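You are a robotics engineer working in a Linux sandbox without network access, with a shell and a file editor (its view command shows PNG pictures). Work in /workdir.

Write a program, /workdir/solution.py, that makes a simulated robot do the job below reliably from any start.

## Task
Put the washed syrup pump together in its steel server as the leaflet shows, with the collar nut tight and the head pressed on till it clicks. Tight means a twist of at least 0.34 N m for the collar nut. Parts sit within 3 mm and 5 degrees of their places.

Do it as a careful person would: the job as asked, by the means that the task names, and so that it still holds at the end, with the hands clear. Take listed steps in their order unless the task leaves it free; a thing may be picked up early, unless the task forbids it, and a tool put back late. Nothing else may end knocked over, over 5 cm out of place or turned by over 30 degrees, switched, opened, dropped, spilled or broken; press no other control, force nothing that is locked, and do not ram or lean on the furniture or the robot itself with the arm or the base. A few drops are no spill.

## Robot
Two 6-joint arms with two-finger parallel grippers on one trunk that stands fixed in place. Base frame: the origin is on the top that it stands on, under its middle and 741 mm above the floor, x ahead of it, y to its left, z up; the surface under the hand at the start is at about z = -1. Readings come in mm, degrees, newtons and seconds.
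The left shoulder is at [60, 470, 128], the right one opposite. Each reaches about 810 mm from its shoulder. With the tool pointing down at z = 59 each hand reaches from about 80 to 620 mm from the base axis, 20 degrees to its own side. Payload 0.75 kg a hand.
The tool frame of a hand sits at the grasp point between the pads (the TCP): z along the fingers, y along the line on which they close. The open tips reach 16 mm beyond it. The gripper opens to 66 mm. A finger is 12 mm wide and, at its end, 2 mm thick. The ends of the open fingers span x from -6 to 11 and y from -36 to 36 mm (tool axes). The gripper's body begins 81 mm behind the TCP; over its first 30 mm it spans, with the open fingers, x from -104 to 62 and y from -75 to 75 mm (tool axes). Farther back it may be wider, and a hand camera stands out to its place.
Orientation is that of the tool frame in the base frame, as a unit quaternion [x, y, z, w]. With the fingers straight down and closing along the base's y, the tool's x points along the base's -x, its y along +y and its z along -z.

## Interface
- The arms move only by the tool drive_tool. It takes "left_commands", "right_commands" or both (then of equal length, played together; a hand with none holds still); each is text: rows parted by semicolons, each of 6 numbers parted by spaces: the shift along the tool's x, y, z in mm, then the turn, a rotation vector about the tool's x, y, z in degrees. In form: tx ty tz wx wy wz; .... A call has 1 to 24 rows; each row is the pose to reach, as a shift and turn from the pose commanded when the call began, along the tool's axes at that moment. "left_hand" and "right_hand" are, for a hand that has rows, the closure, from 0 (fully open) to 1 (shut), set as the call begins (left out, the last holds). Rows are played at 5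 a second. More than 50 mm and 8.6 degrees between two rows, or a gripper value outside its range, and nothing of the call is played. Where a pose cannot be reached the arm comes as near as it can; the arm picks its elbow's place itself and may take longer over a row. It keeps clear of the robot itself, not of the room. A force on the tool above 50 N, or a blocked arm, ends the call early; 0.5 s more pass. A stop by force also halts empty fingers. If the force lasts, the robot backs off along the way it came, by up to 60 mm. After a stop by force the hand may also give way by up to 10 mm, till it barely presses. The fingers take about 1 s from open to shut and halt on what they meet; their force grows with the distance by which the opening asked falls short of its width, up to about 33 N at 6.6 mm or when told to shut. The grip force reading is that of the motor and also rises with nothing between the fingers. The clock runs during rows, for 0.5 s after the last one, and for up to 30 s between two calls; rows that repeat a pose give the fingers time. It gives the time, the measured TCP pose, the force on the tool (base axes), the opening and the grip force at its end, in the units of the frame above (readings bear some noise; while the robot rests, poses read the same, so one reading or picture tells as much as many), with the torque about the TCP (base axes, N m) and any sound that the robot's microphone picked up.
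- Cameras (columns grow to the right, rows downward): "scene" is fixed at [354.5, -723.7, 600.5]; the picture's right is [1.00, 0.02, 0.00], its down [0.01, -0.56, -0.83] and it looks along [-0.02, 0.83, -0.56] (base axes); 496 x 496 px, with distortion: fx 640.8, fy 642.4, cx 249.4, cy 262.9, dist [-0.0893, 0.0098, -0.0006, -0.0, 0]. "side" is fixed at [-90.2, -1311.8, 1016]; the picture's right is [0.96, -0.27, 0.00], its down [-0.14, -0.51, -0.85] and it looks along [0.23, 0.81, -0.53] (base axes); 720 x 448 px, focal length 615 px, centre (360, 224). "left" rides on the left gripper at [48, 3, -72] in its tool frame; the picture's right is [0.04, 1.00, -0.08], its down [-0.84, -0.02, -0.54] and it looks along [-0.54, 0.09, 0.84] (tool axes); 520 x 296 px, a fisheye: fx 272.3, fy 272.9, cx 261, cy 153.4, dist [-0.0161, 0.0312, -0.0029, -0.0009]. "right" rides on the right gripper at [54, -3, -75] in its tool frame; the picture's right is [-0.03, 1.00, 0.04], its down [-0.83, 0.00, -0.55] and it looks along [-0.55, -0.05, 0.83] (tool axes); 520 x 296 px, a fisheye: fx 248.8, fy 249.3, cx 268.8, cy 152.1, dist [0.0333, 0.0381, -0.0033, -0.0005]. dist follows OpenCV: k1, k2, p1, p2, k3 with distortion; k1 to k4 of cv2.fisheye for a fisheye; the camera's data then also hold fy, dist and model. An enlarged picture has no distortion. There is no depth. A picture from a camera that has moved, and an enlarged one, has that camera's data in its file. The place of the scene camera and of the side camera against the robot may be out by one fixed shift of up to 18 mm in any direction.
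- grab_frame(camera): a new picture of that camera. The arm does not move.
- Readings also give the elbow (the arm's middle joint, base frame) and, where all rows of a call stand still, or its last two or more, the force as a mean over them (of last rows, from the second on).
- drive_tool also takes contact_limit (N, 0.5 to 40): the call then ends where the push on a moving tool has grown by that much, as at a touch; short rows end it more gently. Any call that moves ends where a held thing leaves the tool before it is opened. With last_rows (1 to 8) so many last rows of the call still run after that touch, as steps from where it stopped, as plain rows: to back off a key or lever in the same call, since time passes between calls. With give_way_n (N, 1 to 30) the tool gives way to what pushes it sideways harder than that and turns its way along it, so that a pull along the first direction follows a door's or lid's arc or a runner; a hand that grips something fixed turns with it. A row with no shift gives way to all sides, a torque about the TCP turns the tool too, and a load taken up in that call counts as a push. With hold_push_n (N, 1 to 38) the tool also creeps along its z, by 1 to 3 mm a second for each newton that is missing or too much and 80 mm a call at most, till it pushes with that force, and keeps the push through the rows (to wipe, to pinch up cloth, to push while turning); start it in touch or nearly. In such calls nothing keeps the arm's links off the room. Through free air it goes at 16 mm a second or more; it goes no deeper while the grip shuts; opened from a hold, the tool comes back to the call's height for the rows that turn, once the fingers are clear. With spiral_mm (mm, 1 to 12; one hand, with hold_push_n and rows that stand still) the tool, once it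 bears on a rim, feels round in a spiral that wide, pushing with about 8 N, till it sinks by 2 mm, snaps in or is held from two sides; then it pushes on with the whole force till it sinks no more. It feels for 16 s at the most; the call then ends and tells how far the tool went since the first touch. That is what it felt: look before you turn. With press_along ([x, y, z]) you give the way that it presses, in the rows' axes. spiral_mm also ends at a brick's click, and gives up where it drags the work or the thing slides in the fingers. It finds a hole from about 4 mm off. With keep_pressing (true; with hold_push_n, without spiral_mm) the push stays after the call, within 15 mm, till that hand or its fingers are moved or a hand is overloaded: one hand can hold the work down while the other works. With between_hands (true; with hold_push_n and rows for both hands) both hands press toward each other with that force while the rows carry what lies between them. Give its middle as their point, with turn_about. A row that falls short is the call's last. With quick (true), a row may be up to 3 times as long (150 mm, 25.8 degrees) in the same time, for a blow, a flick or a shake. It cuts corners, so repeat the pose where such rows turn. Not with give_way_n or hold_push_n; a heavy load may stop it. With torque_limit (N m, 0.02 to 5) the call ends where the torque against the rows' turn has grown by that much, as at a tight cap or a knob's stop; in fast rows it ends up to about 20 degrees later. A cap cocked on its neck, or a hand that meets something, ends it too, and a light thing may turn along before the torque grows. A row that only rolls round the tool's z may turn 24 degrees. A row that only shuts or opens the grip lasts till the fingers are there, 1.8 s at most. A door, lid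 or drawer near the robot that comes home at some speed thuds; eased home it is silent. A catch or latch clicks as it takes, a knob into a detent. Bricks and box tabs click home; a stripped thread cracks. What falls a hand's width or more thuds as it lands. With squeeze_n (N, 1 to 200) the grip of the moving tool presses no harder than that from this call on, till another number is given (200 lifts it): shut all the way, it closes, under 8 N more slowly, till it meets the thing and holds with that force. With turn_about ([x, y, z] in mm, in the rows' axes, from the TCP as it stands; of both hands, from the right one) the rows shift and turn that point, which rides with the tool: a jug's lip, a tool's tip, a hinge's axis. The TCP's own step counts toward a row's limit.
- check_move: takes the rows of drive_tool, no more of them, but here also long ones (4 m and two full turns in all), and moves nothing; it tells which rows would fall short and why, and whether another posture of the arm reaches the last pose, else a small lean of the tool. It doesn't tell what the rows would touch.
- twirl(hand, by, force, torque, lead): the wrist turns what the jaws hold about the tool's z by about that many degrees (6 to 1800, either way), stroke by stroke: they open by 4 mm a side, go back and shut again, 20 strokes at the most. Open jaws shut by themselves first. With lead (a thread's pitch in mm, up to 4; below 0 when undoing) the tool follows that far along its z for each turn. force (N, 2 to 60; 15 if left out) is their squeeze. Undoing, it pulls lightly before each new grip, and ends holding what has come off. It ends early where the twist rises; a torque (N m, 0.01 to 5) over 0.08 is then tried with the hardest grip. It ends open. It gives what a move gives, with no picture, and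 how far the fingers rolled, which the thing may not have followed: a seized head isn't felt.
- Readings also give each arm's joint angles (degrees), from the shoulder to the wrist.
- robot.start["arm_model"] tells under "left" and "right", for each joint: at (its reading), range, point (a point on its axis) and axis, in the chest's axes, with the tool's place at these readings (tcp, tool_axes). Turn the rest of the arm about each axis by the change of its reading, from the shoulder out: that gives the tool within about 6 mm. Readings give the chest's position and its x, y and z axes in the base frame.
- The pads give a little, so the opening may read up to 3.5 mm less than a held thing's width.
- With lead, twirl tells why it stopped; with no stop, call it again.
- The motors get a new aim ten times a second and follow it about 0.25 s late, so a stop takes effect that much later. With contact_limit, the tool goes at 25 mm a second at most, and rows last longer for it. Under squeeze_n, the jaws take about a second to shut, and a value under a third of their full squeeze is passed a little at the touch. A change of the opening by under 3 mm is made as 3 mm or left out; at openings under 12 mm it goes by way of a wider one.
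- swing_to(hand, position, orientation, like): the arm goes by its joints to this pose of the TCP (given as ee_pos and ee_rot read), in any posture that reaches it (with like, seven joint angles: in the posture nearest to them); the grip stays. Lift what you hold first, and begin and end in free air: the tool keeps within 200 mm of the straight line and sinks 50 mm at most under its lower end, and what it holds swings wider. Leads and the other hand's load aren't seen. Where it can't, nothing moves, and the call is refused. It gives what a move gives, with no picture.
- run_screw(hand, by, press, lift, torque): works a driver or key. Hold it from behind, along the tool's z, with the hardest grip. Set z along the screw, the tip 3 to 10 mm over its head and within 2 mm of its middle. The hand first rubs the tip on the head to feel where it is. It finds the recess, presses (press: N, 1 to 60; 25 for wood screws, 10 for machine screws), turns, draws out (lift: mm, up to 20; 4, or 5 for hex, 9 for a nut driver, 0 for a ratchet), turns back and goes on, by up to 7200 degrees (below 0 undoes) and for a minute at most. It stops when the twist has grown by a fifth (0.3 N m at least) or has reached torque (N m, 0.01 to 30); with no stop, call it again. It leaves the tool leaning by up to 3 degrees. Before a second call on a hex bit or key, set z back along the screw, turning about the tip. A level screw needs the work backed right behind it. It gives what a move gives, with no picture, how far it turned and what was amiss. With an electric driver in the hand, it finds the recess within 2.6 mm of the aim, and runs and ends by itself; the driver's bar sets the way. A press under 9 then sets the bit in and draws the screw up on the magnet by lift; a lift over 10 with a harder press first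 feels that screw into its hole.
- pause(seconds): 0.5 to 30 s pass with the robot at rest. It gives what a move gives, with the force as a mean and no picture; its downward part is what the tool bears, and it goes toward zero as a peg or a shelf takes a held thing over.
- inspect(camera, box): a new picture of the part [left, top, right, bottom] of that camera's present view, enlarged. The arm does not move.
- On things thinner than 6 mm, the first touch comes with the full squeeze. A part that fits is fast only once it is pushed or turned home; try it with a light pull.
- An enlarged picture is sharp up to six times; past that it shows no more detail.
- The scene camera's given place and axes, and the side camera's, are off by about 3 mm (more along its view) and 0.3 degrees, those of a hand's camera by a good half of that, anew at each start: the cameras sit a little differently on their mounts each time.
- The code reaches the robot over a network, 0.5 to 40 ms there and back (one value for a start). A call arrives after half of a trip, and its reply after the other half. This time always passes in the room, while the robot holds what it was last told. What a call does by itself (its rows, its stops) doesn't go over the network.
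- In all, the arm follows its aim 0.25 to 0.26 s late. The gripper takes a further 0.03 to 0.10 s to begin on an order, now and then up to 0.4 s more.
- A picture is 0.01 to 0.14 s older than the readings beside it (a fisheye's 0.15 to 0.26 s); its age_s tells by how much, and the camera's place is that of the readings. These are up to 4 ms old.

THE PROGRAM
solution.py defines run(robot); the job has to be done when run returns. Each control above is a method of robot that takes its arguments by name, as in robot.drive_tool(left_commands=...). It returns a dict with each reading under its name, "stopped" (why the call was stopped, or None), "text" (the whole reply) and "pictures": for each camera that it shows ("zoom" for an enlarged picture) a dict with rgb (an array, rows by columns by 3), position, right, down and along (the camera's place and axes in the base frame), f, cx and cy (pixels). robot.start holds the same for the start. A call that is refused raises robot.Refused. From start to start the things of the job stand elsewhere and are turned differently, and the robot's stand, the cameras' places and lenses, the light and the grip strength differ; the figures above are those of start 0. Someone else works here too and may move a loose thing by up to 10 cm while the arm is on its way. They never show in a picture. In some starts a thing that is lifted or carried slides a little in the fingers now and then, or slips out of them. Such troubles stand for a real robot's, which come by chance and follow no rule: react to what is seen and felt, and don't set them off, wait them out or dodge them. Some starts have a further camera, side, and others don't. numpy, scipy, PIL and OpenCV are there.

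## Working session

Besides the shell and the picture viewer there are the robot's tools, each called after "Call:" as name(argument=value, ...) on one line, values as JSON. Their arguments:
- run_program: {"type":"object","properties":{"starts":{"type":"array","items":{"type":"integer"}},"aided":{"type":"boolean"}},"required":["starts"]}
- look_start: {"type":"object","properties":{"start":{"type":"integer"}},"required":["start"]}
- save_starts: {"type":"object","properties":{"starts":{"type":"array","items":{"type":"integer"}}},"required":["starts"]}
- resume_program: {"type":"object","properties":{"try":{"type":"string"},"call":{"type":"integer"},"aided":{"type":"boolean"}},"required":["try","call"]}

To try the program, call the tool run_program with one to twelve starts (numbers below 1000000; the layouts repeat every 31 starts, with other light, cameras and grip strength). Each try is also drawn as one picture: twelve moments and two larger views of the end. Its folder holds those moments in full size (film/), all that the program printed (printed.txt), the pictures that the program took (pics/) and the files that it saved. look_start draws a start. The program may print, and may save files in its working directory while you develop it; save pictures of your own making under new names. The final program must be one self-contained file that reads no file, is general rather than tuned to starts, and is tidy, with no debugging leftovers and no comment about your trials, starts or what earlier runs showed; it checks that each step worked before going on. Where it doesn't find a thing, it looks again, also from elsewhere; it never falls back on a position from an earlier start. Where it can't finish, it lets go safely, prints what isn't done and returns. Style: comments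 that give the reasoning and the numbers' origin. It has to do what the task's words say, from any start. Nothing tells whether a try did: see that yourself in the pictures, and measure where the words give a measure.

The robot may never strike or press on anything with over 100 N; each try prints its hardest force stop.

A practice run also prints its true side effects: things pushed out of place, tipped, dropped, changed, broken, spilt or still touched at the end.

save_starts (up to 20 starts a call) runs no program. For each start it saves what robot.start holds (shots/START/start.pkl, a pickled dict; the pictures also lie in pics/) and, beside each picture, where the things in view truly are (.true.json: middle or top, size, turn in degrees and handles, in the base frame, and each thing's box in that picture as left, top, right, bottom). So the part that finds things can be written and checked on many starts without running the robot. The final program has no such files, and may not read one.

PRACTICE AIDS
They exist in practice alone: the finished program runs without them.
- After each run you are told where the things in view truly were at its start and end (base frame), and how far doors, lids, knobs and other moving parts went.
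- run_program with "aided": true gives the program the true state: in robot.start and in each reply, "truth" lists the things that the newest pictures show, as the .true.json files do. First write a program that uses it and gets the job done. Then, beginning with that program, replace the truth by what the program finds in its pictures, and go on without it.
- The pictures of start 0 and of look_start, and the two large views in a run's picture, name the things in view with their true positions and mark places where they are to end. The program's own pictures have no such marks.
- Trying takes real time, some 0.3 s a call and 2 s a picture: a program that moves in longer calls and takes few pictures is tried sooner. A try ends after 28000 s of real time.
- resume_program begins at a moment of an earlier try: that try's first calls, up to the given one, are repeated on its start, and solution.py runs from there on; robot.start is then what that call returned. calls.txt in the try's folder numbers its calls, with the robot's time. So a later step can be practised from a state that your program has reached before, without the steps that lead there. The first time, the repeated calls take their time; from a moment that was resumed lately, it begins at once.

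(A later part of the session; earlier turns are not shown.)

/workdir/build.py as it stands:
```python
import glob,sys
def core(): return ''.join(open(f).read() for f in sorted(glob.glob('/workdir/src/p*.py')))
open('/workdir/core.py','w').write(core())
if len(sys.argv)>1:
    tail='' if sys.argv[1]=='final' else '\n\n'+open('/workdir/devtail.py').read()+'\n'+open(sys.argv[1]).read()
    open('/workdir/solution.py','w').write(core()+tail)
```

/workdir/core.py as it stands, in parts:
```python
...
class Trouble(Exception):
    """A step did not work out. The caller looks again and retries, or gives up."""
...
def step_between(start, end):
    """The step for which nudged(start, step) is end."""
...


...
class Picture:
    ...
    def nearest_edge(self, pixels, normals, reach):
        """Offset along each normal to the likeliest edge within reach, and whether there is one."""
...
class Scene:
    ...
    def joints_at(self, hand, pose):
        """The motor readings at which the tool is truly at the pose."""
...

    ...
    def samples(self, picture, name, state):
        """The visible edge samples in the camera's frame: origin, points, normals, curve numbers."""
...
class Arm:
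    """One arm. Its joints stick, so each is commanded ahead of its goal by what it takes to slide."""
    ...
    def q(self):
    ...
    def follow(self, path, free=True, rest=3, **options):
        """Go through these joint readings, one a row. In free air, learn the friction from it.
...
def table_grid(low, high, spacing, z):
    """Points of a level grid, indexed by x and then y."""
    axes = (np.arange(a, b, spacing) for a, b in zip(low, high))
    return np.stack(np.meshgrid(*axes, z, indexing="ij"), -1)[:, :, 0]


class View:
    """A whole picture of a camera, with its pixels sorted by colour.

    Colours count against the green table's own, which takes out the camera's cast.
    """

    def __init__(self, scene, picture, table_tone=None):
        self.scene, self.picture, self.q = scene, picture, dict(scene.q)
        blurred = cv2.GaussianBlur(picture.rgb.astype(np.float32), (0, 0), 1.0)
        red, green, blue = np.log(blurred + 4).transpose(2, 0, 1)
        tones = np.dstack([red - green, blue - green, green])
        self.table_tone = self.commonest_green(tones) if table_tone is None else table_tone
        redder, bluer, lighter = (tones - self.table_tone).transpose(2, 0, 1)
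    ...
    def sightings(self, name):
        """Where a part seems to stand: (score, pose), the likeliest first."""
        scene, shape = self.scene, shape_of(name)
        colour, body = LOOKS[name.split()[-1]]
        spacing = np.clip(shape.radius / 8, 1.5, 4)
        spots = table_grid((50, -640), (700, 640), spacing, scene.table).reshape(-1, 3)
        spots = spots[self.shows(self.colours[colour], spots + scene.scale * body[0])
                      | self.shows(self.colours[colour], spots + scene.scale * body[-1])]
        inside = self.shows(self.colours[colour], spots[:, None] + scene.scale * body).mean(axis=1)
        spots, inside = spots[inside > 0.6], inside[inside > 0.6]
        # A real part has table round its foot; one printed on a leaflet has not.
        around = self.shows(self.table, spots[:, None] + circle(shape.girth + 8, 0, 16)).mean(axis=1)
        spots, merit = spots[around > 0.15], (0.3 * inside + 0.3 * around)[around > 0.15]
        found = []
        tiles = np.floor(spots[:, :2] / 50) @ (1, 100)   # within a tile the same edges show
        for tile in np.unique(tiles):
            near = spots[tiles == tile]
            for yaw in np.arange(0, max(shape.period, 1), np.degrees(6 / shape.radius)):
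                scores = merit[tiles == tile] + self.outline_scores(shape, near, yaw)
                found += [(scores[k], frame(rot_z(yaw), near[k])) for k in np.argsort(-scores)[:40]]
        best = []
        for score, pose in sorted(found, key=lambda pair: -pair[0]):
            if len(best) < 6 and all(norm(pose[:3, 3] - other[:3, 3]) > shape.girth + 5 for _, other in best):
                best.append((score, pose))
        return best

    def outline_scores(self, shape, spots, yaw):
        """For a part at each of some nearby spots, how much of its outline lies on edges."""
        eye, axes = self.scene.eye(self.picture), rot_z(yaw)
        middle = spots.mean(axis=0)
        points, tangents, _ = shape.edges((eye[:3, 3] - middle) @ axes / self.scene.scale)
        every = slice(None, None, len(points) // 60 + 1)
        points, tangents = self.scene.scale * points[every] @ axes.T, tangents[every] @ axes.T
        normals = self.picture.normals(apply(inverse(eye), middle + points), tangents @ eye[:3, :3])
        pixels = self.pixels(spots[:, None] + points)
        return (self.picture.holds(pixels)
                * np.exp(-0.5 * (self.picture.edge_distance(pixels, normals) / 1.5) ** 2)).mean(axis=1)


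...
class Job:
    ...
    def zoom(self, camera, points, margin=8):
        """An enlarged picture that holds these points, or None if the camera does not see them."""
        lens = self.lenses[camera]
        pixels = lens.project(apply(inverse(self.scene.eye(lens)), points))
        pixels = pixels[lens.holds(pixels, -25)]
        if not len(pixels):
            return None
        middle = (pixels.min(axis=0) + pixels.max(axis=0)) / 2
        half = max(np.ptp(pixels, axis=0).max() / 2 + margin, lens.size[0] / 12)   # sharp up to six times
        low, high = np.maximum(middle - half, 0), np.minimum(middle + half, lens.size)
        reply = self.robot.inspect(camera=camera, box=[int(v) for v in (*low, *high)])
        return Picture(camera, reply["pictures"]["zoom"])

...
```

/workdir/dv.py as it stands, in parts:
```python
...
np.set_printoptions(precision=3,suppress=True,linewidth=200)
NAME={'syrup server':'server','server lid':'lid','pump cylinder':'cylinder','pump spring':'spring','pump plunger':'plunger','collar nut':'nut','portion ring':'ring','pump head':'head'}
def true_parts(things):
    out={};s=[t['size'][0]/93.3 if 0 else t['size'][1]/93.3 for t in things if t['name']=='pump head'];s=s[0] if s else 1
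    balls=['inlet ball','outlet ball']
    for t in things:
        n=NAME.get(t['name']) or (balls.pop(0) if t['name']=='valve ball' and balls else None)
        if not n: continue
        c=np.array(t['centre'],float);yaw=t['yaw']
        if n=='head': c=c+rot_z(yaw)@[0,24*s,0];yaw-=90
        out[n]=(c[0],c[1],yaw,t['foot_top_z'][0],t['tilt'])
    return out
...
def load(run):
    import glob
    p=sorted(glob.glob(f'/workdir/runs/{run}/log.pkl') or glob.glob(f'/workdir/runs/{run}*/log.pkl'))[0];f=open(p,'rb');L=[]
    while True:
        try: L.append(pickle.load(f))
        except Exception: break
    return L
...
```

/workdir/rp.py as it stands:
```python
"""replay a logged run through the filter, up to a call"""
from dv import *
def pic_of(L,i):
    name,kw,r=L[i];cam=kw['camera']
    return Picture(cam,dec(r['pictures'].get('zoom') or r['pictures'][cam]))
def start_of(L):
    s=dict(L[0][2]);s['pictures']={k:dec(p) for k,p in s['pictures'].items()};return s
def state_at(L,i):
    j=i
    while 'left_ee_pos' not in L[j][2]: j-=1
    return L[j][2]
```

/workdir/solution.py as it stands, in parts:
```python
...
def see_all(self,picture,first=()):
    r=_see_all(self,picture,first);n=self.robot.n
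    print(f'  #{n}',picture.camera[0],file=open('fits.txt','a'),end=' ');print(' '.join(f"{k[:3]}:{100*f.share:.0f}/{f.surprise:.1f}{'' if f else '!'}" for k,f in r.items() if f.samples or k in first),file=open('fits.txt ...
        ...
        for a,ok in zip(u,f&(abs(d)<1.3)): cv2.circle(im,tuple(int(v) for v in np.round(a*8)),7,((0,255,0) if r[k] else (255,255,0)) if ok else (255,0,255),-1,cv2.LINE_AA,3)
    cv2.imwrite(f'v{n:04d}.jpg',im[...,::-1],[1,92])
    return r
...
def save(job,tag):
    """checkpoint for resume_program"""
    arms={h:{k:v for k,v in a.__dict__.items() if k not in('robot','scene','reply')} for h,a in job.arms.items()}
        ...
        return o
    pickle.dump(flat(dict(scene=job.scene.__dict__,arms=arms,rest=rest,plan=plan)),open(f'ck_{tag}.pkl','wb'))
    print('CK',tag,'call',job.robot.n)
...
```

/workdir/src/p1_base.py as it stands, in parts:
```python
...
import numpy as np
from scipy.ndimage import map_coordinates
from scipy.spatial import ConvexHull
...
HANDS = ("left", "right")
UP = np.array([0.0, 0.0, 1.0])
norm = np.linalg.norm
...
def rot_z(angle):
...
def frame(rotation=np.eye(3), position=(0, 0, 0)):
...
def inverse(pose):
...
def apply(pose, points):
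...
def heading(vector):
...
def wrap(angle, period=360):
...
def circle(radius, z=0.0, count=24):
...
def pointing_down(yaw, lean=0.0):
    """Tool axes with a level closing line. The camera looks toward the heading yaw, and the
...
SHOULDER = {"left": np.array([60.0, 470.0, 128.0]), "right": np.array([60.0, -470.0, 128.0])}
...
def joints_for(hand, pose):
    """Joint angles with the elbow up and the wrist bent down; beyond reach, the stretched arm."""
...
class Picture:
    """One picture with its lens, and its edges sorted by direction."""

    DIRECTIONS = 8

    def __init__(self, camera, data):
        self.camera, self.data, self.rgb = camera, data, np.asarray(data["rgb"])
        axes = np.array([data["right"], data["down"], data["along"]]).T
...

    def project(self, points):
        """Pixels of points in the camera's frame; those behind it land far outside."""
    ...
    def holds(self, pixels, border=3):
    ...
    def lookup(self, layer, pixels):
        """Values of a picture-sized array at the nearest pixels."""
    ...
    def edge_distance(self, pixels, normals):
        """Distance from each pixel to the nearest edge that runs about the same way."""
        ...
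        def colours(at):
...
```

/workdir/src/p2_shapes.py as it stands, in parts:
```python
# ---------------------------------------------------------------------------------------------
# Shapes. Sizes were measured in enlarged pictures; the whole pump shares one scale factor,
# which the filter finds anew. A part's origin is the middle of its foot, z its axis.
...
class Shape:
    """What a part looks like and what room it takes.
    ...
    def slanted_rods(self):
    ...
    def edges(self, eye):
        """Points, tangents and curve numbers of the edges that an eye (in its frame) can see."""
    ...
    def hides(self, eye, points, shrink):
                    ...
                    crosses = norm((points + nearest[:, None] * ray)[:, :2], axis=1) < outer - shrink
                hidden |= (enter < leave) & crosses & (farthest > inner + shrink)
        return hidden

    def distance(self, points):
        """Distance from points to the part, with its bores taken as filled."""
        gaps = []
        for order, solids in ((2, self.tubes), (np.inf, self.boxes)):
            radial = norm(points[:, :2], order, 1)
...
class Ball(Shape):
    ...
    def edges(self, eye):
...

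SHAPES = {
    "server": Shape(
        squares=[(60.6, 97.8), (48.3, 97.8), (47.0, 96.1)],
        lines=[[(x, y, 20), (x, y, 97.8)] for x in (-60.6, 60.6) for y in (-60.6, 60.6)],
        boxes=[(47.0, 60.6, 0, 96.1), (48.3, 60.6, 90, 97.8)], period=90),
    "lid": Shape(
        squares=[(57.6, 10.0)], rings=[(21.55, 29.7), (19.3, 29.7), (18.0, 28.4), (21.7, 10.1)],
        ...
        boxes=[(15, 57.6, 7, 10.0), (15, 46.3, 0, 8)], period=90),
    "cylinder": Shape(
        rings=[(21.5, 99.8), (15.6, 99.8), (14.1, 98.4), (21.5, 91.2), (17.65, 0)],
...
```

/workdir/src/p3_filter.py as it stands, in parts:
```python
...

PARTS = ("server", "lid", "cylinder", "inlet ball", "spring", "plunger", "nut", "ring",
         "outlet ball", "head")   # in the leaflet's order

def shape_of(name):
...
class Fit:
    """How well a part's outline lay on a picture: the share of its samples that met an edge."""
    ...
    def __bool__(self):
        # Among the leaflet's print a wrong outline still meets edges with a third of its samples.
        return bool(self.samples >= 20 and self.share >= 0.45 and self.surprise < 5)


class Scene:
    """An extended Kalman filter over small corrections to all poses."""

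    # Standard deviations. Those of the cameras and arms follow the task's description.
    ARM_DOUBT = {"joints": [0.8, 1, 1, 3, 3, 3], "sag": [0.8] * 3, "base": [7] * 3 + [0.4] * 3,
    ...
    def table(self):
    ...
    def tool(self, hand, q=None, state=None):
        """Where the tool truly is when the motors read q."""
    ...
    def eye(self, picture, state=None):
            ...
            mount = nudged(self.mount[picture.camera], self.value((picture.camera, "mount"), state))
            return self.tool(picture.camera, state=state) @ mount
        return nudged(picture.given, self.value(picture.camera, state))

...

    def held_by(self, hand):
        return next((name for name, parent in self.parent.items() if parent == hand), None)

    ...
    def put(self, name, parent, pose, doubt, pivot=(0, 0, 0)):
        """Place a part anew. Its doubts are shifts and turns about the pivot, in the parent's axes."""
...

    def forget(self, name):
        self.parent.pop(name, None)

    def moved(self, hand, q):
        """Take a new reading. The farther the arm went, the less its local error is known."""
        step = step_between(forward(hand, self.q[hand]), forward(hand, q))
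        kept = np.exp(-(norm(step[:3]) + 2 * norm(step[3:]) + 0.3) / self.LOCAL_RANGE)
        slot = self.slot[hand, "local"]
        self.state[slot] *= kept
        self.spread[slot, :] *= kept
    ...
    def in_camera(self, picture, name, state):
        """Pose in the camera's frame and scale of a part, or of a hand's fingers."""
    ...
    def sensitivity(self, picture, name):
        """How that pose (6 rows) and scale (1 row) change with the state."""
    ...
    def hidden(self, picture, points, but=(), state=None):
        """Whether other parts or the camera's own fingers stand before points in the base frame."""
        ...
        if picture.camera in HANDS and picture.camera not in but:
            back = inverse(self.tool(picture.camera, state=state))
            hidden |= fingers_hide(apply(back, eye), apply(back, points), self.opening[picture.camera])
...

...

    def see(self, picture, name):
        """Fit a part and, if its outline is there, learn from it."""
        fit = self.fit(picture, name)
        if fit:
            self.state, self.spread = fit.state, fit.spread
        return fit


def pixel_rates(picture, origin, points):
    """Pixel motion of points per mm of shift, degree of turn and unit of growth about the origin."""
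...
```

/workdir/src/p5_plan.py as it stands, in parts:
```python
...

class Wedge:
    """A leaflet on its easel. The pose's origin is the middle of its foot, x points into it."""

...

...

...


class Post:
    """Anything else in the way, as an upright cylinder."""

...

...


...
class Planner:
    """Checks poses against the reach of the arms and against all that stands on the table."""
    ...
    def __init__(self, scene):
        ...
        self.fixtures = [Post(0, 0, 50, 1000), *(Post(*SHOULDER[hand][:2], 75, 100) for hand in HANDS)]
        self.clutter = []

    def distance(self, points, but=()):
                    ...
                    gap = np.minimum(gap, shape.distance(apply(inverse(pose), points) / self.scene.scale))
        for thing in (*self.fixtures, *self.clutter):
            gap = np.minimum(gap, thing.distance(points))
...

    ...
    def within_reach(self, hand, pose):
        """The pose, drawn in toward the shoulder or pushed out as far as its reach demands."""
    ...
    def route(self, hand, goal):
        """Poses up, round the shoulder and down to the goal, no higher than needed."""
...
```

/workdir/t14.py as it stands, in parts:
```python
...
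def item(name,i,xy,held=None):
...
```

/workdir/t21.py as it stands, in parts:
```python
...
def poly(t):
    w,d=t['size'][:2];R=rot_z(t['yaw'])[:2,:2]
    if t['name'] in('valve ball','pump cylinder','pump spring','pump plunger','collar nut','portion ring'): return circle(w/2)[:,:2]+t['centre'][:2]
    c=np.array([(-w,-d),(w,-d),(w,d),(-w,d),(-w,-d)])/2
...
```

View /workdir/m.png

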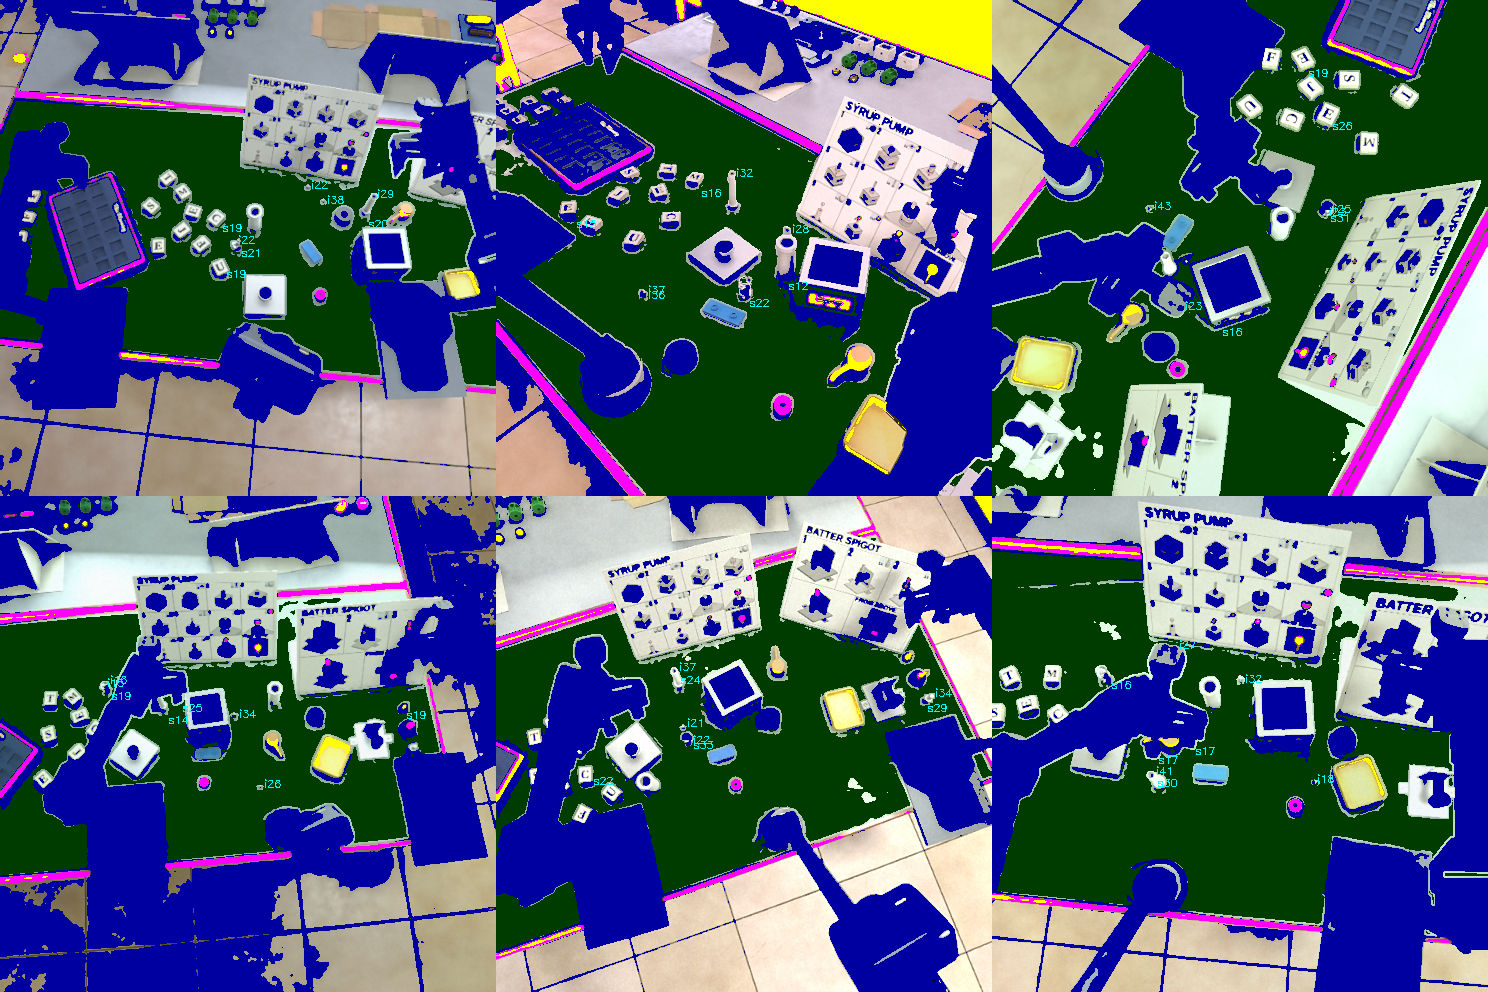

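```bash
cd /workdir && python3 - <<'E'
p='/workdir/src/p1_base.py';s=open(p).read()
s=s.replace('''    """One picture with its lens, and its edges sorted by direction."""''','''    """One picture with its lens, and its edges sorted by direction.

    A hand's picture keeps the joint readings q that it was taken at; without, it rides with the hand.
    """''')
s=s.replace('''    def __init__(self, camera, data):
        self.camera, self.data, self.rgb = camera, data, np.asarray(data["rgb"])''','''    def __init__(self, camera, data, q=None):
        self.camera, self.data, self.q, self.rgb = camera, data, q, np.asarray(data["rgb"])''')
s=s.replace("from scipy.ndimage import map_coordinates","from scipy.ndimage import distance_transform_edt, map_coordinates")
open(p,'w').write(s)

p='/workdir/src/p3_filter.py';s=open(p).read()
s=s.replace("return self.tool(picture.camera, state=state) @ mount","return self.tool(picture.camera, picture.q, state) @ mount")
s=s.replace("back = inverse(self.tool(picture.camera, state=state))","back = inverse(self.tool(picture.camera, picture.q, state))")
s=s.replace('''    def forget(self, name):
        self.parent.pop(name, None)
''','''    def forget(self, name):
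        self.parent.pop(name, None)

    def snapshot(self):
        return self.state.copy(), self.spread.copy(), dict(self.parent), dict(self.nominal)

    def revert(self, snapshot):
        self.state, self.spread, self.parent, self.nominal = (item.copy() for item in snapshot)
''')
s=s.replace('''    def see(self, picture, name):
        """Fit a part and, if its outline is there, learn from it."""
        fit = self.fit(picture, name)
        if fit:
            self.state, self.spread = fit.state, fit.spread
        return fit
''','''    def fit_any_turn(self, picture, name):
        """The best fit from eight turns about the part's axis."""
        before, index, fits = self.snapshot(), self.slot[name][5], []
        for angle in range(-180, 180, 45):
            self.state[index] = angle
            self.spread[index, :] = self.spread[:, index] = 0
            self.spread[index, index] = 20 ** 2
            fits.append(self.fit(picture, name))
        self.revert(before)
        return max(fits, key=lambda fit: (bool(fit), fit.share))

    def see(self, picture, name):
        """Fit a part and, if its outline is there, learn from it."""
        any_turn = name in PARTS and self.spread.diagonal()[self.slot[name][5]] > 45 ** 2
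        fit = (self.fit_any_turn if any_turn else self.fit)(picture, name)
        if fit:
            self.state, self.spread = fit.state, fit.spread
        return fit

    def middle_in(self, picture, name):
        """The pixel of a part's middle, and how it changes with the state."""
        pose, scale = self.in_camera(picture, name, self.state)
        middle = apply(pose, [scale * shape_of(name).height / 2 * UP])
        return picture.project(middle)[0], pixel_rates(picture, pose[:3, 3], middle)[0] @ self.sensitivity(picture, name)

    def doubt_in(self, picture, name):
        """By how many pixels a part may lie off its expected place in a picture."""
        rows = self.middle_in(picture, name)[1]
        return np.sqrt(np.trace(rows @ self.spread @ rows.T))

    def sighted(self, picture, name, pixel):
        """What follows if a part's middle shows at this pixel, give or take two."""
        expected, rows = self.middle_in(picture, name)
        cross, miss = self.spread @ rows.T, pixel - expected
        weight = np.linalg.inv(rows @ cross + 2.0 ** 2 * np.eye(2))
        return Fit(surprise=np.sqrt(miss @ weight @ miss), state=self.state + cross @ weight @ miss,
                   spread=self.spread - cross @ weight @ cross.T)
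''')
open(p,'w').write(s)

p='/workdir/src/p2_shapes.py';s=open(p).read()
s=s.replace('''                hidden |= (enter < leave) & crosses & (farthest > inner + shrink)
        return hidden
''','''                hidden |= (enter < leave) & crosses & (farthest > inner + shrink)
        for start, end, radius in self.slanted_rods():
            for bead in np.linspace(start, end, 8):
                share = np.clip(((bead - points) * ray).sum(1) / (ray * ray).sum(1), 0, 1)
                hidden |= norm(points + share[:, None] * ray - bead, axis=1) < radius - shrink
        return hidden
''')
s=s.replace('''SHAPES = {
    "server": Shape(
        squares=[(60.6, 97.8), (48.3, 97.8), (47.0, 96.1)],
        lines=[[(x, y, 20), (x, y, 97.8)] for x in (-60.6, 60.6) for y in (-60.6, 60.6)],
        boxes=[(47.0, 60.6, 0, 96.1), (48.3, 60.6, 90, 97.8)], period=90),
''','''SERVER_CORNERS = [[(x, y, 20), (x, y, 97.8)] for x in (-60.6, 60.6) for y in (-60.6, 60.6)]
SHAPES = {
    "server": Shape(
        squares=[(60.6, 97.8), (48.3, 97.8), (47.0, 96.1)], lines=SERVER_CORNERS,
        boxes=[(47.0, 60.6, 0, 96.1), (48.3, 60.6, 90, 97.8)], period=90),
    "closed": Shape(   # the server under its lid, for finding it again
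        squares=[(60.6, 97.8), (57.6, 100.6)], lines=SERVER_CORNERS, boxes=[(0, 60.6, 0, 97.8)], period=90),
''')
open(p,'w').write(s)
E
cat > src/p6_find.py <<'E'


# ---------------------------------------------------------------------------------------------
# Looking: finding the parts, and what else stands on the table
# ---------------------------------------------------------------------------------------------

# Each shape's colour, and points of it that show that colour however it is turned.
LOOKS = {
    "server": ("dark", circle(30, 97, 8)), "closed": ("plain", circle(45, 100, 12)),
    "lid": ("plain", circle(45, 10, 12)), "cylinder": ("plain", np.linspace(10 * UP, 95 * UP, 8)),
    "ball": ("busy", circle(3, 6.35, 6)), "spring": ("busy", np.vstack([circle(8, 12, 5), circle(8, 32, 5)])),
    "plunger": ("plain", np.linspace(5 * UP, 95 * UP, 8)), "nut": ("dark", circle(19, 22, 8)),
    "ring": ("red", circle(11, 12, 8)), "head": ("orange", circle(14, 28, 8)),
}
# Plain parts come first: they correct the camera's place, and their pixels need no other explanation.
PLAIN_PARTS = ("server", "head", "ring", "nut", "lid", "cylinder", "plunger")
FAINT_PARTS = ("spring", "inlet ball", "outlet ball")


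def table_grid(low, high, spacing, z):
    """Points of a level grid, indexed by x and then y."""
    axes = (np.arange(a, b, spacing) for a, b in zip(low, high))
    return np.stack(np.meshgrid(*axes, z, indexing="ij"), -1)[:, :, 0]


class View:
    """A whole picture of a camera, with its pixels sorted by colour.

    Colours count against the green table's own, which takes out the camera's cast.
    """

    def __init__(self, scene, picture, table_tone=None):
        self.scene, self.picture = scene, picture
        blurred = cv2.GaussianBlur(picture.rgb.astype(np.float32), (0, 0), 1.0)
        red, green, blue = np.log(blurred + 4).transpose(2, 0, 1)
        tones = np.dstack([red - green, blue - green, green])
        self.table_tone = self.commonest_green(tones) if table_tone is None else table_tone
        redder, bluer, lighter = (tones - self.table_tone).transpose(2, 0, 1)
        # Grey and white things are about 0.12 redder than the table. Mirrors show by contrast alone.
        contrast = cv2.morphologyEx(green, cv2.MORPH_GRADIENT, np.ones((3, 3)))
        self.table = ((abs(redder) < 0.055) & (abs(bluer) < 0.08) & (lighter > -0.7) & (contrast < 0.09)
                      & (blurred.min(axis=2) < 240))
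        plain = ~self.table & (abs(redder - 0.1) < 0.22) & (abs(bluer - 0.05) < 0.3)
        self.colours = {"plain": plain, "dark": plain & (lighter < -0.2), "pale": plain & (lighter > -0.3),
                        "busy": plain & (contrast > 0.06), "red": (redder > 0.35) & (bluer > -0.3),
                        "orange": (redder > 0.18) & (bluer < -0.1)}

    def commonest_green(self, tones):
        points = table_grid((100, -400), (450, 400), 8, self.scene.table).reshape(-1, 3)
        pixels = self.pixels(points[~self.scene.hidden(self.picture, points)])
        tones = self.picture.lookup(tones, pixels[self.picture.holds(pixels)])
        return np.median(tones[tones[:, 0] <= np.percentile(tones[:, 0], 60)], axis=0)

    def pixels(self, points):
        return self.picture.project(apply(inverse(self.scene.eye(self.picture)), points))

    def shows(self, mask, points):
        pixels = self.pixels(points)
        return self.picture.holds(pixels, 1) & self.picture.lookup(mask, pixels)

    def likely_spots(self, name, kind):
        """Spots on the table where the colours suit a part, and how well."""
        scene, shape, (colour, body) = self.scene, SHAPES[kind], LOOKS[kind]
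        mask, body = self.colours[colour], scene.scale * body
        spots = table_grid((50, -640), (700, 640), np.clip(shape.radius / 8, 1.5, 4), scene.table).reshape(-1, 3)
        spots = spots[self.shows(mask, spots + body[0]) | self.shows(mask, spots + body[len(body) // 2])]
        inside = self.shows(mask, spots[:, None] + body).mean(axis=1)
        # A real part has table round its foot; one printed on a leaflet has not.
        around = self.shows(self.table, spots[:, None] + circle(shape.girth + 8, 0, 16)).mean(axis=1)
        keep = (inside > 0.6) & (around > 0.15)
        keep[keep] = ~scene.hidden(self.picture, spots[keep] + body.mean(axis=0), scene.stack(name))
        for other, parent in scene.parent.items():
            if parent == "table" and other != name:
                keep &= norm(spots - scene.pose(other)[:3, 3], axis=1) > 0.9 * (shape.girth + shape_of(other).girth)
        return spots[keep], (inside + around)[keep] / 2

    def outline_scores(self, shape, spots, yaw):
        """For a part at each of some nearby spots, how much of its outline lies on edges."""
        eye, axes, middle = self.scene.eye(self.picture), rot_z(yaw), spots.mean(axis=0)
        points, tangents, _ = shape.edges((eye[:3, 3] - middle) @ axes / self.scene.scale)
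        every = slice(None, None, len(points) // 60 + 1)
        points, tangents = self.scene.scale * points[every] @ axes.T, tangents[every] @ axes.T
        normals = self.picture.normals(apply(inverse(eye), middle + points), tangents @ eye[:3, :3])
        pixels = self.picture.project(apply(inverse(eye), spots[:, None] + points))
        return (self.picture.holds(pixels)
                * np.exp(-0.5 * (self.picture.edge_distance(pixels, normals) / 1.5) ** 2)).mean(axis=1)

    def sightings(self, name):
        """Where a part seems to stand: (score, pose), the likeliest first."""
        kind = "closed" if len(self.scene.stack(name)) > 1 else name.split()[-1]
        shape, (spots, merit), found = SHAPES[kind], self.likely_spots(name, kind), []
        yaws = np.arange(0, shape.period, 5) if shape.period and name in PLAIN_PARTS else [0]
        tiles = np.floor(spots[:, :2] / 60) @ (1, 100)   # within a tile the same edges show
        for tile, yaw in itertools.product(np.unique(tiles), yaws):
            near = spots[tiles == tile]
            scores = 0.4 * merit[tiles == tile] + 0.6 * self.outline_scores(shape, near, yaw)
            found += [(scores[k], yaw, *near[k]) for k in np.argsort(-scores)[:40] if scores[k] > 0.55]
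        best = []
        for score, yaw, *place in sorted(found, reverse=True):
            if len(best) < 4 and all(norm(pose[:3, 3] - place) > 2 * shape.girth for _, pose in best):
                best.append((score, frame(rot_z(yaw), place)))
        return best


def widened(cells, steps):
    """A mask grown by that many cells, or shrunk if they are below zero."""
    if steps < 0:
        return ~widened(~cells, -steps)
    return cv2.distanceTransform(np.uint8(~cells), cv2.DIST_L2, 5) <= steps


class Relief:
    """The height of all that stands on the table besides the pump's parts."""

    CELL, LOW, HIGH = 5.0, (0, -760), (860, 760)
    SMALL, TALL = 110, 295   # no other thing, and no leaflet, is higher
    SLANT = 17.0             # a leaflet's face leans back by this much

    def __init__(self, scene, views):
        self.grid = grid = table_grid(self.LOW, self.HIGH, self.CELL, scene.table)
        bare = np.any([view.shows(view.table, grid) for view in views], axis=0)
        covered, pale = np.zeros_like(bare), np.zeros_like(bare)
        for view in views:
            explained = widened(scene.hidden(view.picture, grid.reshape(-1, 3)).reshape(bare.shape), 2.5)
            covered |= view.shows(~view.table, grid) & ~explained & ~bare
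            pale |= view.shows(view.colours["pale"], grid) & ~explained & ~bare
        # A thing is no higher than the lowest line of sight that passes over it to the table.
        levels = np.arange(self.CELL, self.SMALL + 1, self.CELL)
        clear = np.any([view.shows(view.table, grid[covered][:, None] + levels[:, None] * UP) for view in views], axis=0)
        clear[:, -1] = True
        self.heights = np.zeros(bare.shape)
        self.heights[covered] = levels[clear.argmax(axis=1)]
        # Only a leaflet covers a pale patch 150 mm wide. Its corners lie 21 cells from that core.
        core = widened(widened(widened(pale, 4), -4) & ~bare, -15) & (grid[..., 0] > 350)
        self.raise_leaflets(widened(core, 24) & widened(widened(~bare, -1.5), 2.5) & ~bare, bare)
        self.clear(scene)

    def raise_leaflets(self, cells, bare):
        """They stand upright all round, but slant back from a straight side of over 300 mm."""
        points, border = self.grid[cells], self.grid[cells & widened(bare, 1)]
        heights = np.full(len(points), float(self.TALL))
        for _ in range(3):
            sides = []
            for yaw in np.arange(-70, 70, 0.5):
                depths = border @ rot_z(yaw)[:, 0]
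                on_line = abs(depths[:, None] - depths) < self.CELL
                sides += [(row.sum(), yaw, row) for row in on_line[np.argsort(on_line.sum(axis=1))[-1:]]]
            if not sides:
                break
            _, yaw, on_line = max(sides, key=lambda side: side[0])
            side, local = border[on_line] @ rot_z(yaw), points @ rot_z(yaw)
            border = border[~on_line]
            if len(np.unique(side[:, 1] // 10)) > 30:
                depths = local[:, 0] - side[:, 0].mean() + self.CELL
                behind = (depths > -self.CELL) & (abs(local[:, 1, None] - side[:, 1]).min(axis=1) < 30)
                heights[behind] = np.clip(depths[behind] / np.tan(np.radians(self.SLANT)), 10, heights[behind])
        self.heights[cells] = heights

    def clear(self, scene):
        """Leave out the parts that are known by now, and work out the distances."""
        for name, parent in scene.parent.items():
            if parent == "table":
                local = apply(inverse(scene.pose(name)), self.grid.reshape(-1, 3)) / scene.scale
                gaps = np.min([shape_of(name).distance(local + z * UP) for z in (8, 20)], axis=0)
                self.heights[gaps.reshape(self.heights.shape) < 9] = 0
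        solid = self.heights[..., None] > np.arange(0, self.TALL + 70, self.CELL)
        self.field = self.CELL * np.where(solid, 0.5 - distance_transform_edt(solid),
                                          distance_transform_edt(~solid) - 0.5).astype(np.float32)

    def distance(self, points):
        return map_coordinates(self.field, ((points - self.grid[0, 0]) / self.CELL).T, order=1, mode="nearest")


class Eyes:
    """Takes the pictures and feeds them to the filter."""

    def __init__(self, robot, scene):
        self.robot, self.scene, self.table_tones = robot, scene, {}
        self.lenses = {camera: Picture(camera, data) for camera, data in robot.start["pictures"].items()}
        for hand in HANDS:
            scene.see(self.lenses[hand], hand)   # the fingers tell how the camera sits on its bracket

    def view(self, camera):
        data = self.robot.grab_frame(camera=camera)["pictures"][camera]
        view = View(self.scene, Picture(camera, data, self.scene.q.get(camera)), self.table_tones.get(camera))
        self.table_tones[camera] = view.table_tone
        return view

    def zoom(self, camera, points, margin=8):
        """An enlarged picture that holds these points, or None if the camera does not see them."""
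        lens = self.lenses[camera]
        pixels = lens.project(apply(inverse(self.scene.eye(lens)), points))
        pixels = pixels[lens.holds(pixels, -25)]
        if not len(pixels):
            return None
        middle = (pixels.min(axis=0) + pixels.max(axis=0)) / 2
        half = max(np.ptp(pixels, axis=0).max() / 2 + margin, lens.size[0] / 12)   # sharp up to six times
        low, high = np.maximum(middle - half, 0), np.minimum(middle + half, lens.size)
        reply = self.robot.inspect(camera=camera, box=[int(v) for v in (*low, *high)])
        return Picture(camera, reply["pictures"]["zoom"])

    def skin(self, *names):
        return np.vstack([self.scene.points(name, shape_of(name).skin) for name in names])

    def confirm(self, view, name, pose, anew):
        """Check a sighting in an enlarged picture, and keep it if it holds."""
        scene, picture, before = self.scene, view.picture, self.scene.snapshot()
        pixel = view.pixels(pose[:3, 3] + scene.scale * shape_of(name).height / 2 * UP)
        twins = [other for other in FAINT_PARTS if other != name and shape_of(other) is shape_of(name)]
        if any(scene.parent.get(twin) == "table" and scene.sighted(picture, twin, pixel).surprise < 3 for twin in twins):
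            return False
        if anew:
            yaw = heading(pose[:, 0])
            if name == "server" and name in scene.parent:   # keep its sides as they were counted
                yaw = heading(scene.pose(name)[:, 0]) + wrap(yaw - heading(scene.pose(name)[:, 0]), 90)
            scene.put(name, "table", frame(rot_z(yaw), (*pose[:2, 3], 0)), [150, 150, 0, 0, 0, 5 if name in PLAIN_PARTS else 90])
        guess = scene.sighted(picture, name, pixel)
        if guess.surprise < 4:
            scene.state, scene.spread = guess.state, guess.spread
            enlarged = self.zoom(picture.camera, self.skin(name))
            if enlarged is not None and scene.see(enlarged, name).sure:
                return True
        scene.revert(before)
        return False

    def search(self, view, missing):
        """Look for the missing parts, and strike those found off the list. The others correct the map."""
        scene = self.scene
        for name in (*PLAIN_PARTS, *FAINT_PARTS):
            if name in missing:
                if any(self.confirm(view, name, pose, True) for _, pose in view.sightings(name)):
                    missing.remove(name)
            elif name in PLAIN_PARTS and scene.parent.get(name) == "table":
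                if not view.picture.holds(scene.middle_in(view.picture, name)[0]):
                    continue
                if scene.doubt_in(view.picture, name) < 4:
                    scene.see(view.picture, name)
                else:
                    any(self.confirm(view, name, pose, False) for _, pose in view.sightings(name))
E
python3 - <<'E'
p='/workdir/src/p3_filter.py';s=open(p).read()
s=s.replace('''        return bool(self.samples >= 20 and self.share >= 0.45 and self.surprise < 5)
''','''        return bool(self.samples >= 20 and self.share >= 0.45 and self.surprise < 5)

    @property
    def sure(self):
        """Good enough to tell the part from any other thing."""
        return bool(self) and self.share >= 0.62
''')
s=s.replace('''    def held_by(self, hand):''','''    def stack(self, name):
        """A part and all that rests on it."""
        return [name] + [top for rider, parent in self.parent.items() if parent == name for top in self.stack(rider)]

    def held_by(self, hand):''')
open(p,'w').write(s)
E
python3 build.py; cat > t27.py <<'E'
from rp import *
# reach and coverage of survey poses, range of mounts
M=[]
for st in [*range(20),*range(31,51)]:
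    s=pickle.load(open(f'shots/{st}/start.pkl','rb'));sc=Scene(s)
    for h in HANDS:
        m=sc.mount[h];d=s['pictures'][h];M.append([*m[:3,3],np.degrees(np.arctan2(-m[0,2],m[2,2])),np.degrees(np.arcsin(m[1,2])),d['f'],*d['rgb'].shape[:2],d.get('model')=='fisheye',*s[h+'_ee_pos']*np.array([1,np.sign(SHOULDER[h][1]),1])])
print(np.percentile(M,[0,10,50,90,100],axis=0))
for x,y,yaw,lean in[(220,380,-10,-8),(200,200,0,-6),(340,400,-90,-10),(340,400,-90,-20),(330,150,-90,0),(330,150,-90,8),(400,250,-60,20),(150,200,-70,0),(330,210,0,12),(440,330,-90,0),(160,60,-60,14)]:
    for z in(335,): print(x,y,yaw,lean,z,joints_for('left',frame(pointing_down(yaw,lean),(x,y,z))).round())
E
python3 t27.py
```

```text
[[ 43.007  -9.067 -76.237  29.747  -5.957 236.7   296.    520.      1.    265.9     6.7   204.1  ]
 [ 45.254  -7.289 -74.812  30.592  -3.27  253.99  296.    520.      1.    282.14   59.76  236.67 ]
 [ 49.17    0.304 -72.215  34.926  -0.021 270.25  296.    520.      1.    329.5   177.2   243.85 ]
 [ 52.395   7.923 -69.673  39.094   4.345 281.62  296.    520.      1.    395.5   469.82  314.42 ]
 [ 56.255   9.297 -68.823  40.085   5.869 289.8   296.    520.      1.    407.1   471.    371.5  ]]
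220 380 -10 -8 335 [-27. -25.  94.  -3. 119. -18.]
200 200 0 -6 335 [-59.  -5.  76.  -6. 113. -61.]
340 400 -90 -10 335 [-21.  -8.  79.  10. 112.  73.]
340 400 -90 -20 335 [-26.  -6.  79.  20. 115.  71.]
330 150 -90 0 335 [-50.  19.  42.  -0. 118.  40.]
330 150 -90 8 335 [-47.  13.  52.  -6. 109.  41.]
400 250 -60 20 335 [-28.   0.  71. -11.  91.  30.]
150 200 -70 0 335 [-72. -11.  81.   0. 110.  -2.]
330 210 0 12 335 [-49.   1.  69.   9. 102. -46.]
440 330 -90 0 335 [-20.  15.  49.  -0. 116.  70.]
160 60 -60 14 335 [-78.   7.  61.   4.  98. -17.]
```

```bash
cd /workdir && cp src/p7_job.py old_p7.py && python3 - <<'E'
p='/workdir/src/p6_find.py';s=open(p).read()
s=s.replace('''    def confirm(self, view''','''    def see_all(self, picture, named=()):
        """Fit the named parts and the plain ones that show as well, those with most edges first."""
        scene = self.scene
        counts = {name: len(scene.samples(picture, name, scene.state)[1])
                  for name in scene.parent if name in PLAIN_PARTS or name in named}
        order = sorted(counts, key=lambda name: (name in FAINT_PARTS, name not in named, -counts[name]))
        return {name: scene.see(picture, name) for name in order if counts[name] >= 40 or name in named}

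    def look(self, camera, *names, points=None, margin=10):
        """Fit parts in an enlarged picture of them, or of these points."""
        picture = self.zoom(camera, self.skin(*names) if points is None else points, margin)
        return dict.fromkeys(names, Fit()) if picture is None else self.see_all(picture, names)

    def confirm(self, view''')
open(p,'w').write(s)
E
cat > src/p7_job.py <<'E'


class Job:
    """Looks, takes and seats the parts one by one."""

    LOOKOUTS = ((220, 380, -10, -6), (340, 400, -90, -15), (400, 250, -60, 20), (330, 150, -90, 8), (200, 200, 0, -6))

    def __init__(self, robot):
        self.robot, self.scene = robot, Scene(robot.start)
        self.arms = {hand: Arm(robot, self.scene, hand) for hand in HANDS}
        self.plan, self.eyes = Planner(self.scene), Eyes(robot, self.scene)

    def travel(self, arm, goal):
        legs = self.plan.route(arm.hand, goal)
        for leg in legs:
            if leg is legs[-1] or norm(step_between(arm.pose, leg[-1])) > 3:
                stopped = arm.follow([self.scene.joints_at(arm.hand, pose) for pose in leg], rest=1 + 2 * (leg is legs[-1]))
                if stopped:
                    raise Trouble(stopped)

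    def park(self, arm):
        side = np.sign(SHOULDER[arm.hand][1])
        self.travel(arm, frame(pointing_down(side * 25, 10), SHOULDER[arm.hand] + (220, side * 100, 170)))

    def survey(self):
        missing = list(PARTS)
        for arm in self.arms.values():
            self.park(arm)
        views = [self.eyes.view("scene")]
        self.eyes.search(views[0], missing)
        for hand, arm in self.arms.items():
            side = np.sign(SHOULDER[hand][1])
            for x, y, yaw, lean in self.LOOKOUTS:
                self.travel(arm, self.plan.within_reach(hand, frame(pointing_down(side * yaw, lean), (x, side * y, 335))))
                views.append(self.eyes.view(hand))
                self.eyes.search(views[-1], missing)
            self.park(arm)
        self.plan.clutter = Relief(self.scene, views)
        return missing
E
python3 - <<'E'
p='/workdir/src/p5_plan.py';s=open(p).read()
a=s.index('class Wedge:');b=s.index('class Post:')
s=s[:a]+'''class Unsurveyed:
    """Until the table has been seen, low things may stand anywhere and leaflets along its far side."""

    @staticmethod
    def distance(points):
        x, _, z = points.T
        return np.minimum(z - 110, np.maximum(440 - x, z - 285))


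'''+s[b:]
s=s.replace('"""Anything else in the way, as an upright cylinder."""','"""An upright cylinder in the way."""')
s=s.replace("self.clutter = []","self.clutter = Unsurveyed").replace("(*self.fixtures, *self.clutter)","(*self.fixtures, self.clutter)")
open(p,'w').write(s)
E
cp devtail.py old_devtail.py; cat > devtail.py <<'E'
# ---- dev only ----
import pickle, sys, time, os
sys.path.insert(0, '/workdir')
np.set_printoptions(precision=2, suppress=True, linewidth=200)
def dlog(*a):
    with open('dev.txt','a') as f: print(*a,file=f)
class Logged:
    def __init__(s, robot):
        s.robot, s.start, s.Refused, s.n = robot, robot.start, robot.Refused, 0
        s.f = open('log.pkl', 'wb'); s.last = robot.start; s.put('start', {}, robot.start)
    def put(s, name, kw, r):
        r = dict(r)
        if r.get('pictures'):
            r['pictures'] = {k: dict(p, rgb=cv2.imencode('.png', np.asarray(p['rgb']))[1]) for k, p in r['pictures'].items()}
        pickle.dump((name, kw, r), s.f); s.f.flush()
    def __getattr__(s, name):
        def call(**kw):
            s.n += 1
            try: r = getattr(s.robot, name)(**kw)
            except s.Refused as e:
                s.put(name, kw, {'refused': str(e)}); raise
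            s.put(name, kw, r); s.last = r
            if r.get('heard') or r.get('stopped'): dlog(f'#{s.n} heard',r.get('heard'),'stopped',(r.get('stopped') or '')[:110])
            return r
        return call
NAME={'syrup server':'server','server lid':'lid','pump cylinder':'cylinder','pump spring':'spring','pump plunger':'plunger','collar nut':'nut','portion ring':'ring','pump head':'head'}
def tr(robot,name):
    k={v:k for k,v in NAME.items()}.get(name,'valve ball')
    return [(t['centre'],t['yaw'],t['tilt'],t['foot_top_z']) for t in robot.last.get('truth',[]) if t['name']==k]
def terr(robot,name,pose):
    return min([norm((np.array(c)+(rot_z(y)@[0,24,0] if name=='head' else 0)-pose[:3,3])[:2]) for c,y,_,_ in tr(robot,name)],default=999)
def overlay(scene,picture,r,n):
    im=picture.rgb.copy()
    for k in r:
        o,P,N,c=scene.samples(picture,k,scene.state if r[k] or r[k].state is None else r[k].state)
        if not len(P): continue
        u=picture.project(P);d,f=picture.nearest_edge(u,N,2.0)
        for a,ok in zip(u,f&(abs(d)<1.3)): cv2.circle(im,tuple(int(v) for v in np.round(a*8)),7,((0,255,0) if r[k] else (255,255,0)) if ok else (255,0,255),-1,cv2.LINE_AA,3)
    cv2.imwrite(f'v{n:04d}.jpg',im[...,::-1],[1,92])
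LAST={}
_see=Scene.see
def see(self,picture,name):
    f=_see(self,picture,name);LAST.update(fit=f,picture=picture);return f
Scene.see=see
_see_all=Eyes.see_all
def see_all(self,picture,named=()):
    r=_see_all(self,picture,named);n=self.robot.n
    dlog(f'  #{n}',picture.camera[0],' '.join(f"{k[:3]}:{100*f.share:.0f}/{f.samples}/{f.surprise:.1f}{'' if f else '!'}" for k,f in r.items() if f.samples or k in named))
    overlay(self.scene,picture,r,n);return r
Eyes.see_all=see_all
_confirm=Eyes.confirm
def confirm(self,view,name,pose,anew):
    LAST.clear();e=terr(self.robot,name,pose);r=_confirm(self,view,name,pose,anew);f=LAST.get('fit',Fit())
    sc=[a for a,p in view.cache if p is pose]
    dlog(f'  #{self.robot.n} confirm',view.picture.camera,name.replace(' ','_'),int(anew),f'score {sc[0]:.2f} err {e:.0f} share {f.share:.2f} n {f.samples} sur {f.surprise:.1f}',r)
    if LAST and r: overlay(self.scene,LAST['picture'],{name:f},self.robot.n)
    return r
Eyes.confirm=confirm
_sightings=View.sightings
def sightings(self,name):
    self.cache=_sightings(self,name);return self.cache
View.sightings=sightings
class _P(pickle.Pickler):
    def persistent_id(s,o):
        if isinstance(o,Logged): return 'robot'
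        if isinstance(o,type) and globals().get(o.__name__) is o and o.__module__==Job.__module__: return o.__name__
def save(job,tag):
    """checkpoint for resume_program"""
    import gzip
    with gzip.open(f'ck_{tag}.pkl','wb',1) as f: _P(f).dump(job)
    dlog('CK',tag,'call',job.robot.n)
def restore(robot,path):
    import glob,gzip
    R=robot and Logged(robot)
    class U(pickle.Unpickler):
        def persistent_load(s,k): return R if k=='robot' else globals()[k]
    job=U(gzip.open(glob.glob('/workdir/runs/'+path)[0])).load()
    if R:
        for a in job.arms.values(): a.reply=robot.start
    return job
def relief_picture(job,path='relief.png'):
    r=job.plan.clutter;im=cv2.applyColorMap(np.uint8(np.sqrt(r.heights/300)*255),cv2.COLORMAP_TURBO);im=cv2.resize(im,None,fx=2.5,fy=2.5,interpolation=0)
    for n in job.scene.parent:
        for p in (job.eyes.skin(n)-r.grid[0,0]+2.5)/2: im[int(p[0]),int(p[1])]=255
    cv2.imwrite(path,im[::-1,::-1])
E
cat > e11.py <<'E'
def run(robot):
    job=Job(Logged(robot));t=time.process_time()
    T=[];g=job.eyes.view
    def view(c):
        v=g(c);T.extend(job.robot.last.get('truth',[]));return v
    job.eyes.view=view
    m=job.survey();del job.eyes.view;save(job,'survey');relief_picture(job);job.robot.last=dict(truth=T)
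    print('missing',m,'cpu',round(time.process_time()-t),'calls',job.robot.n,[round(terr(job.robot,n,job.scene.pose(n)),1) for n in PARTS if n in job.scene.parent],round(job.scene.table,1))
E
python3 build.py e11.py
```

```text
(no output)
```

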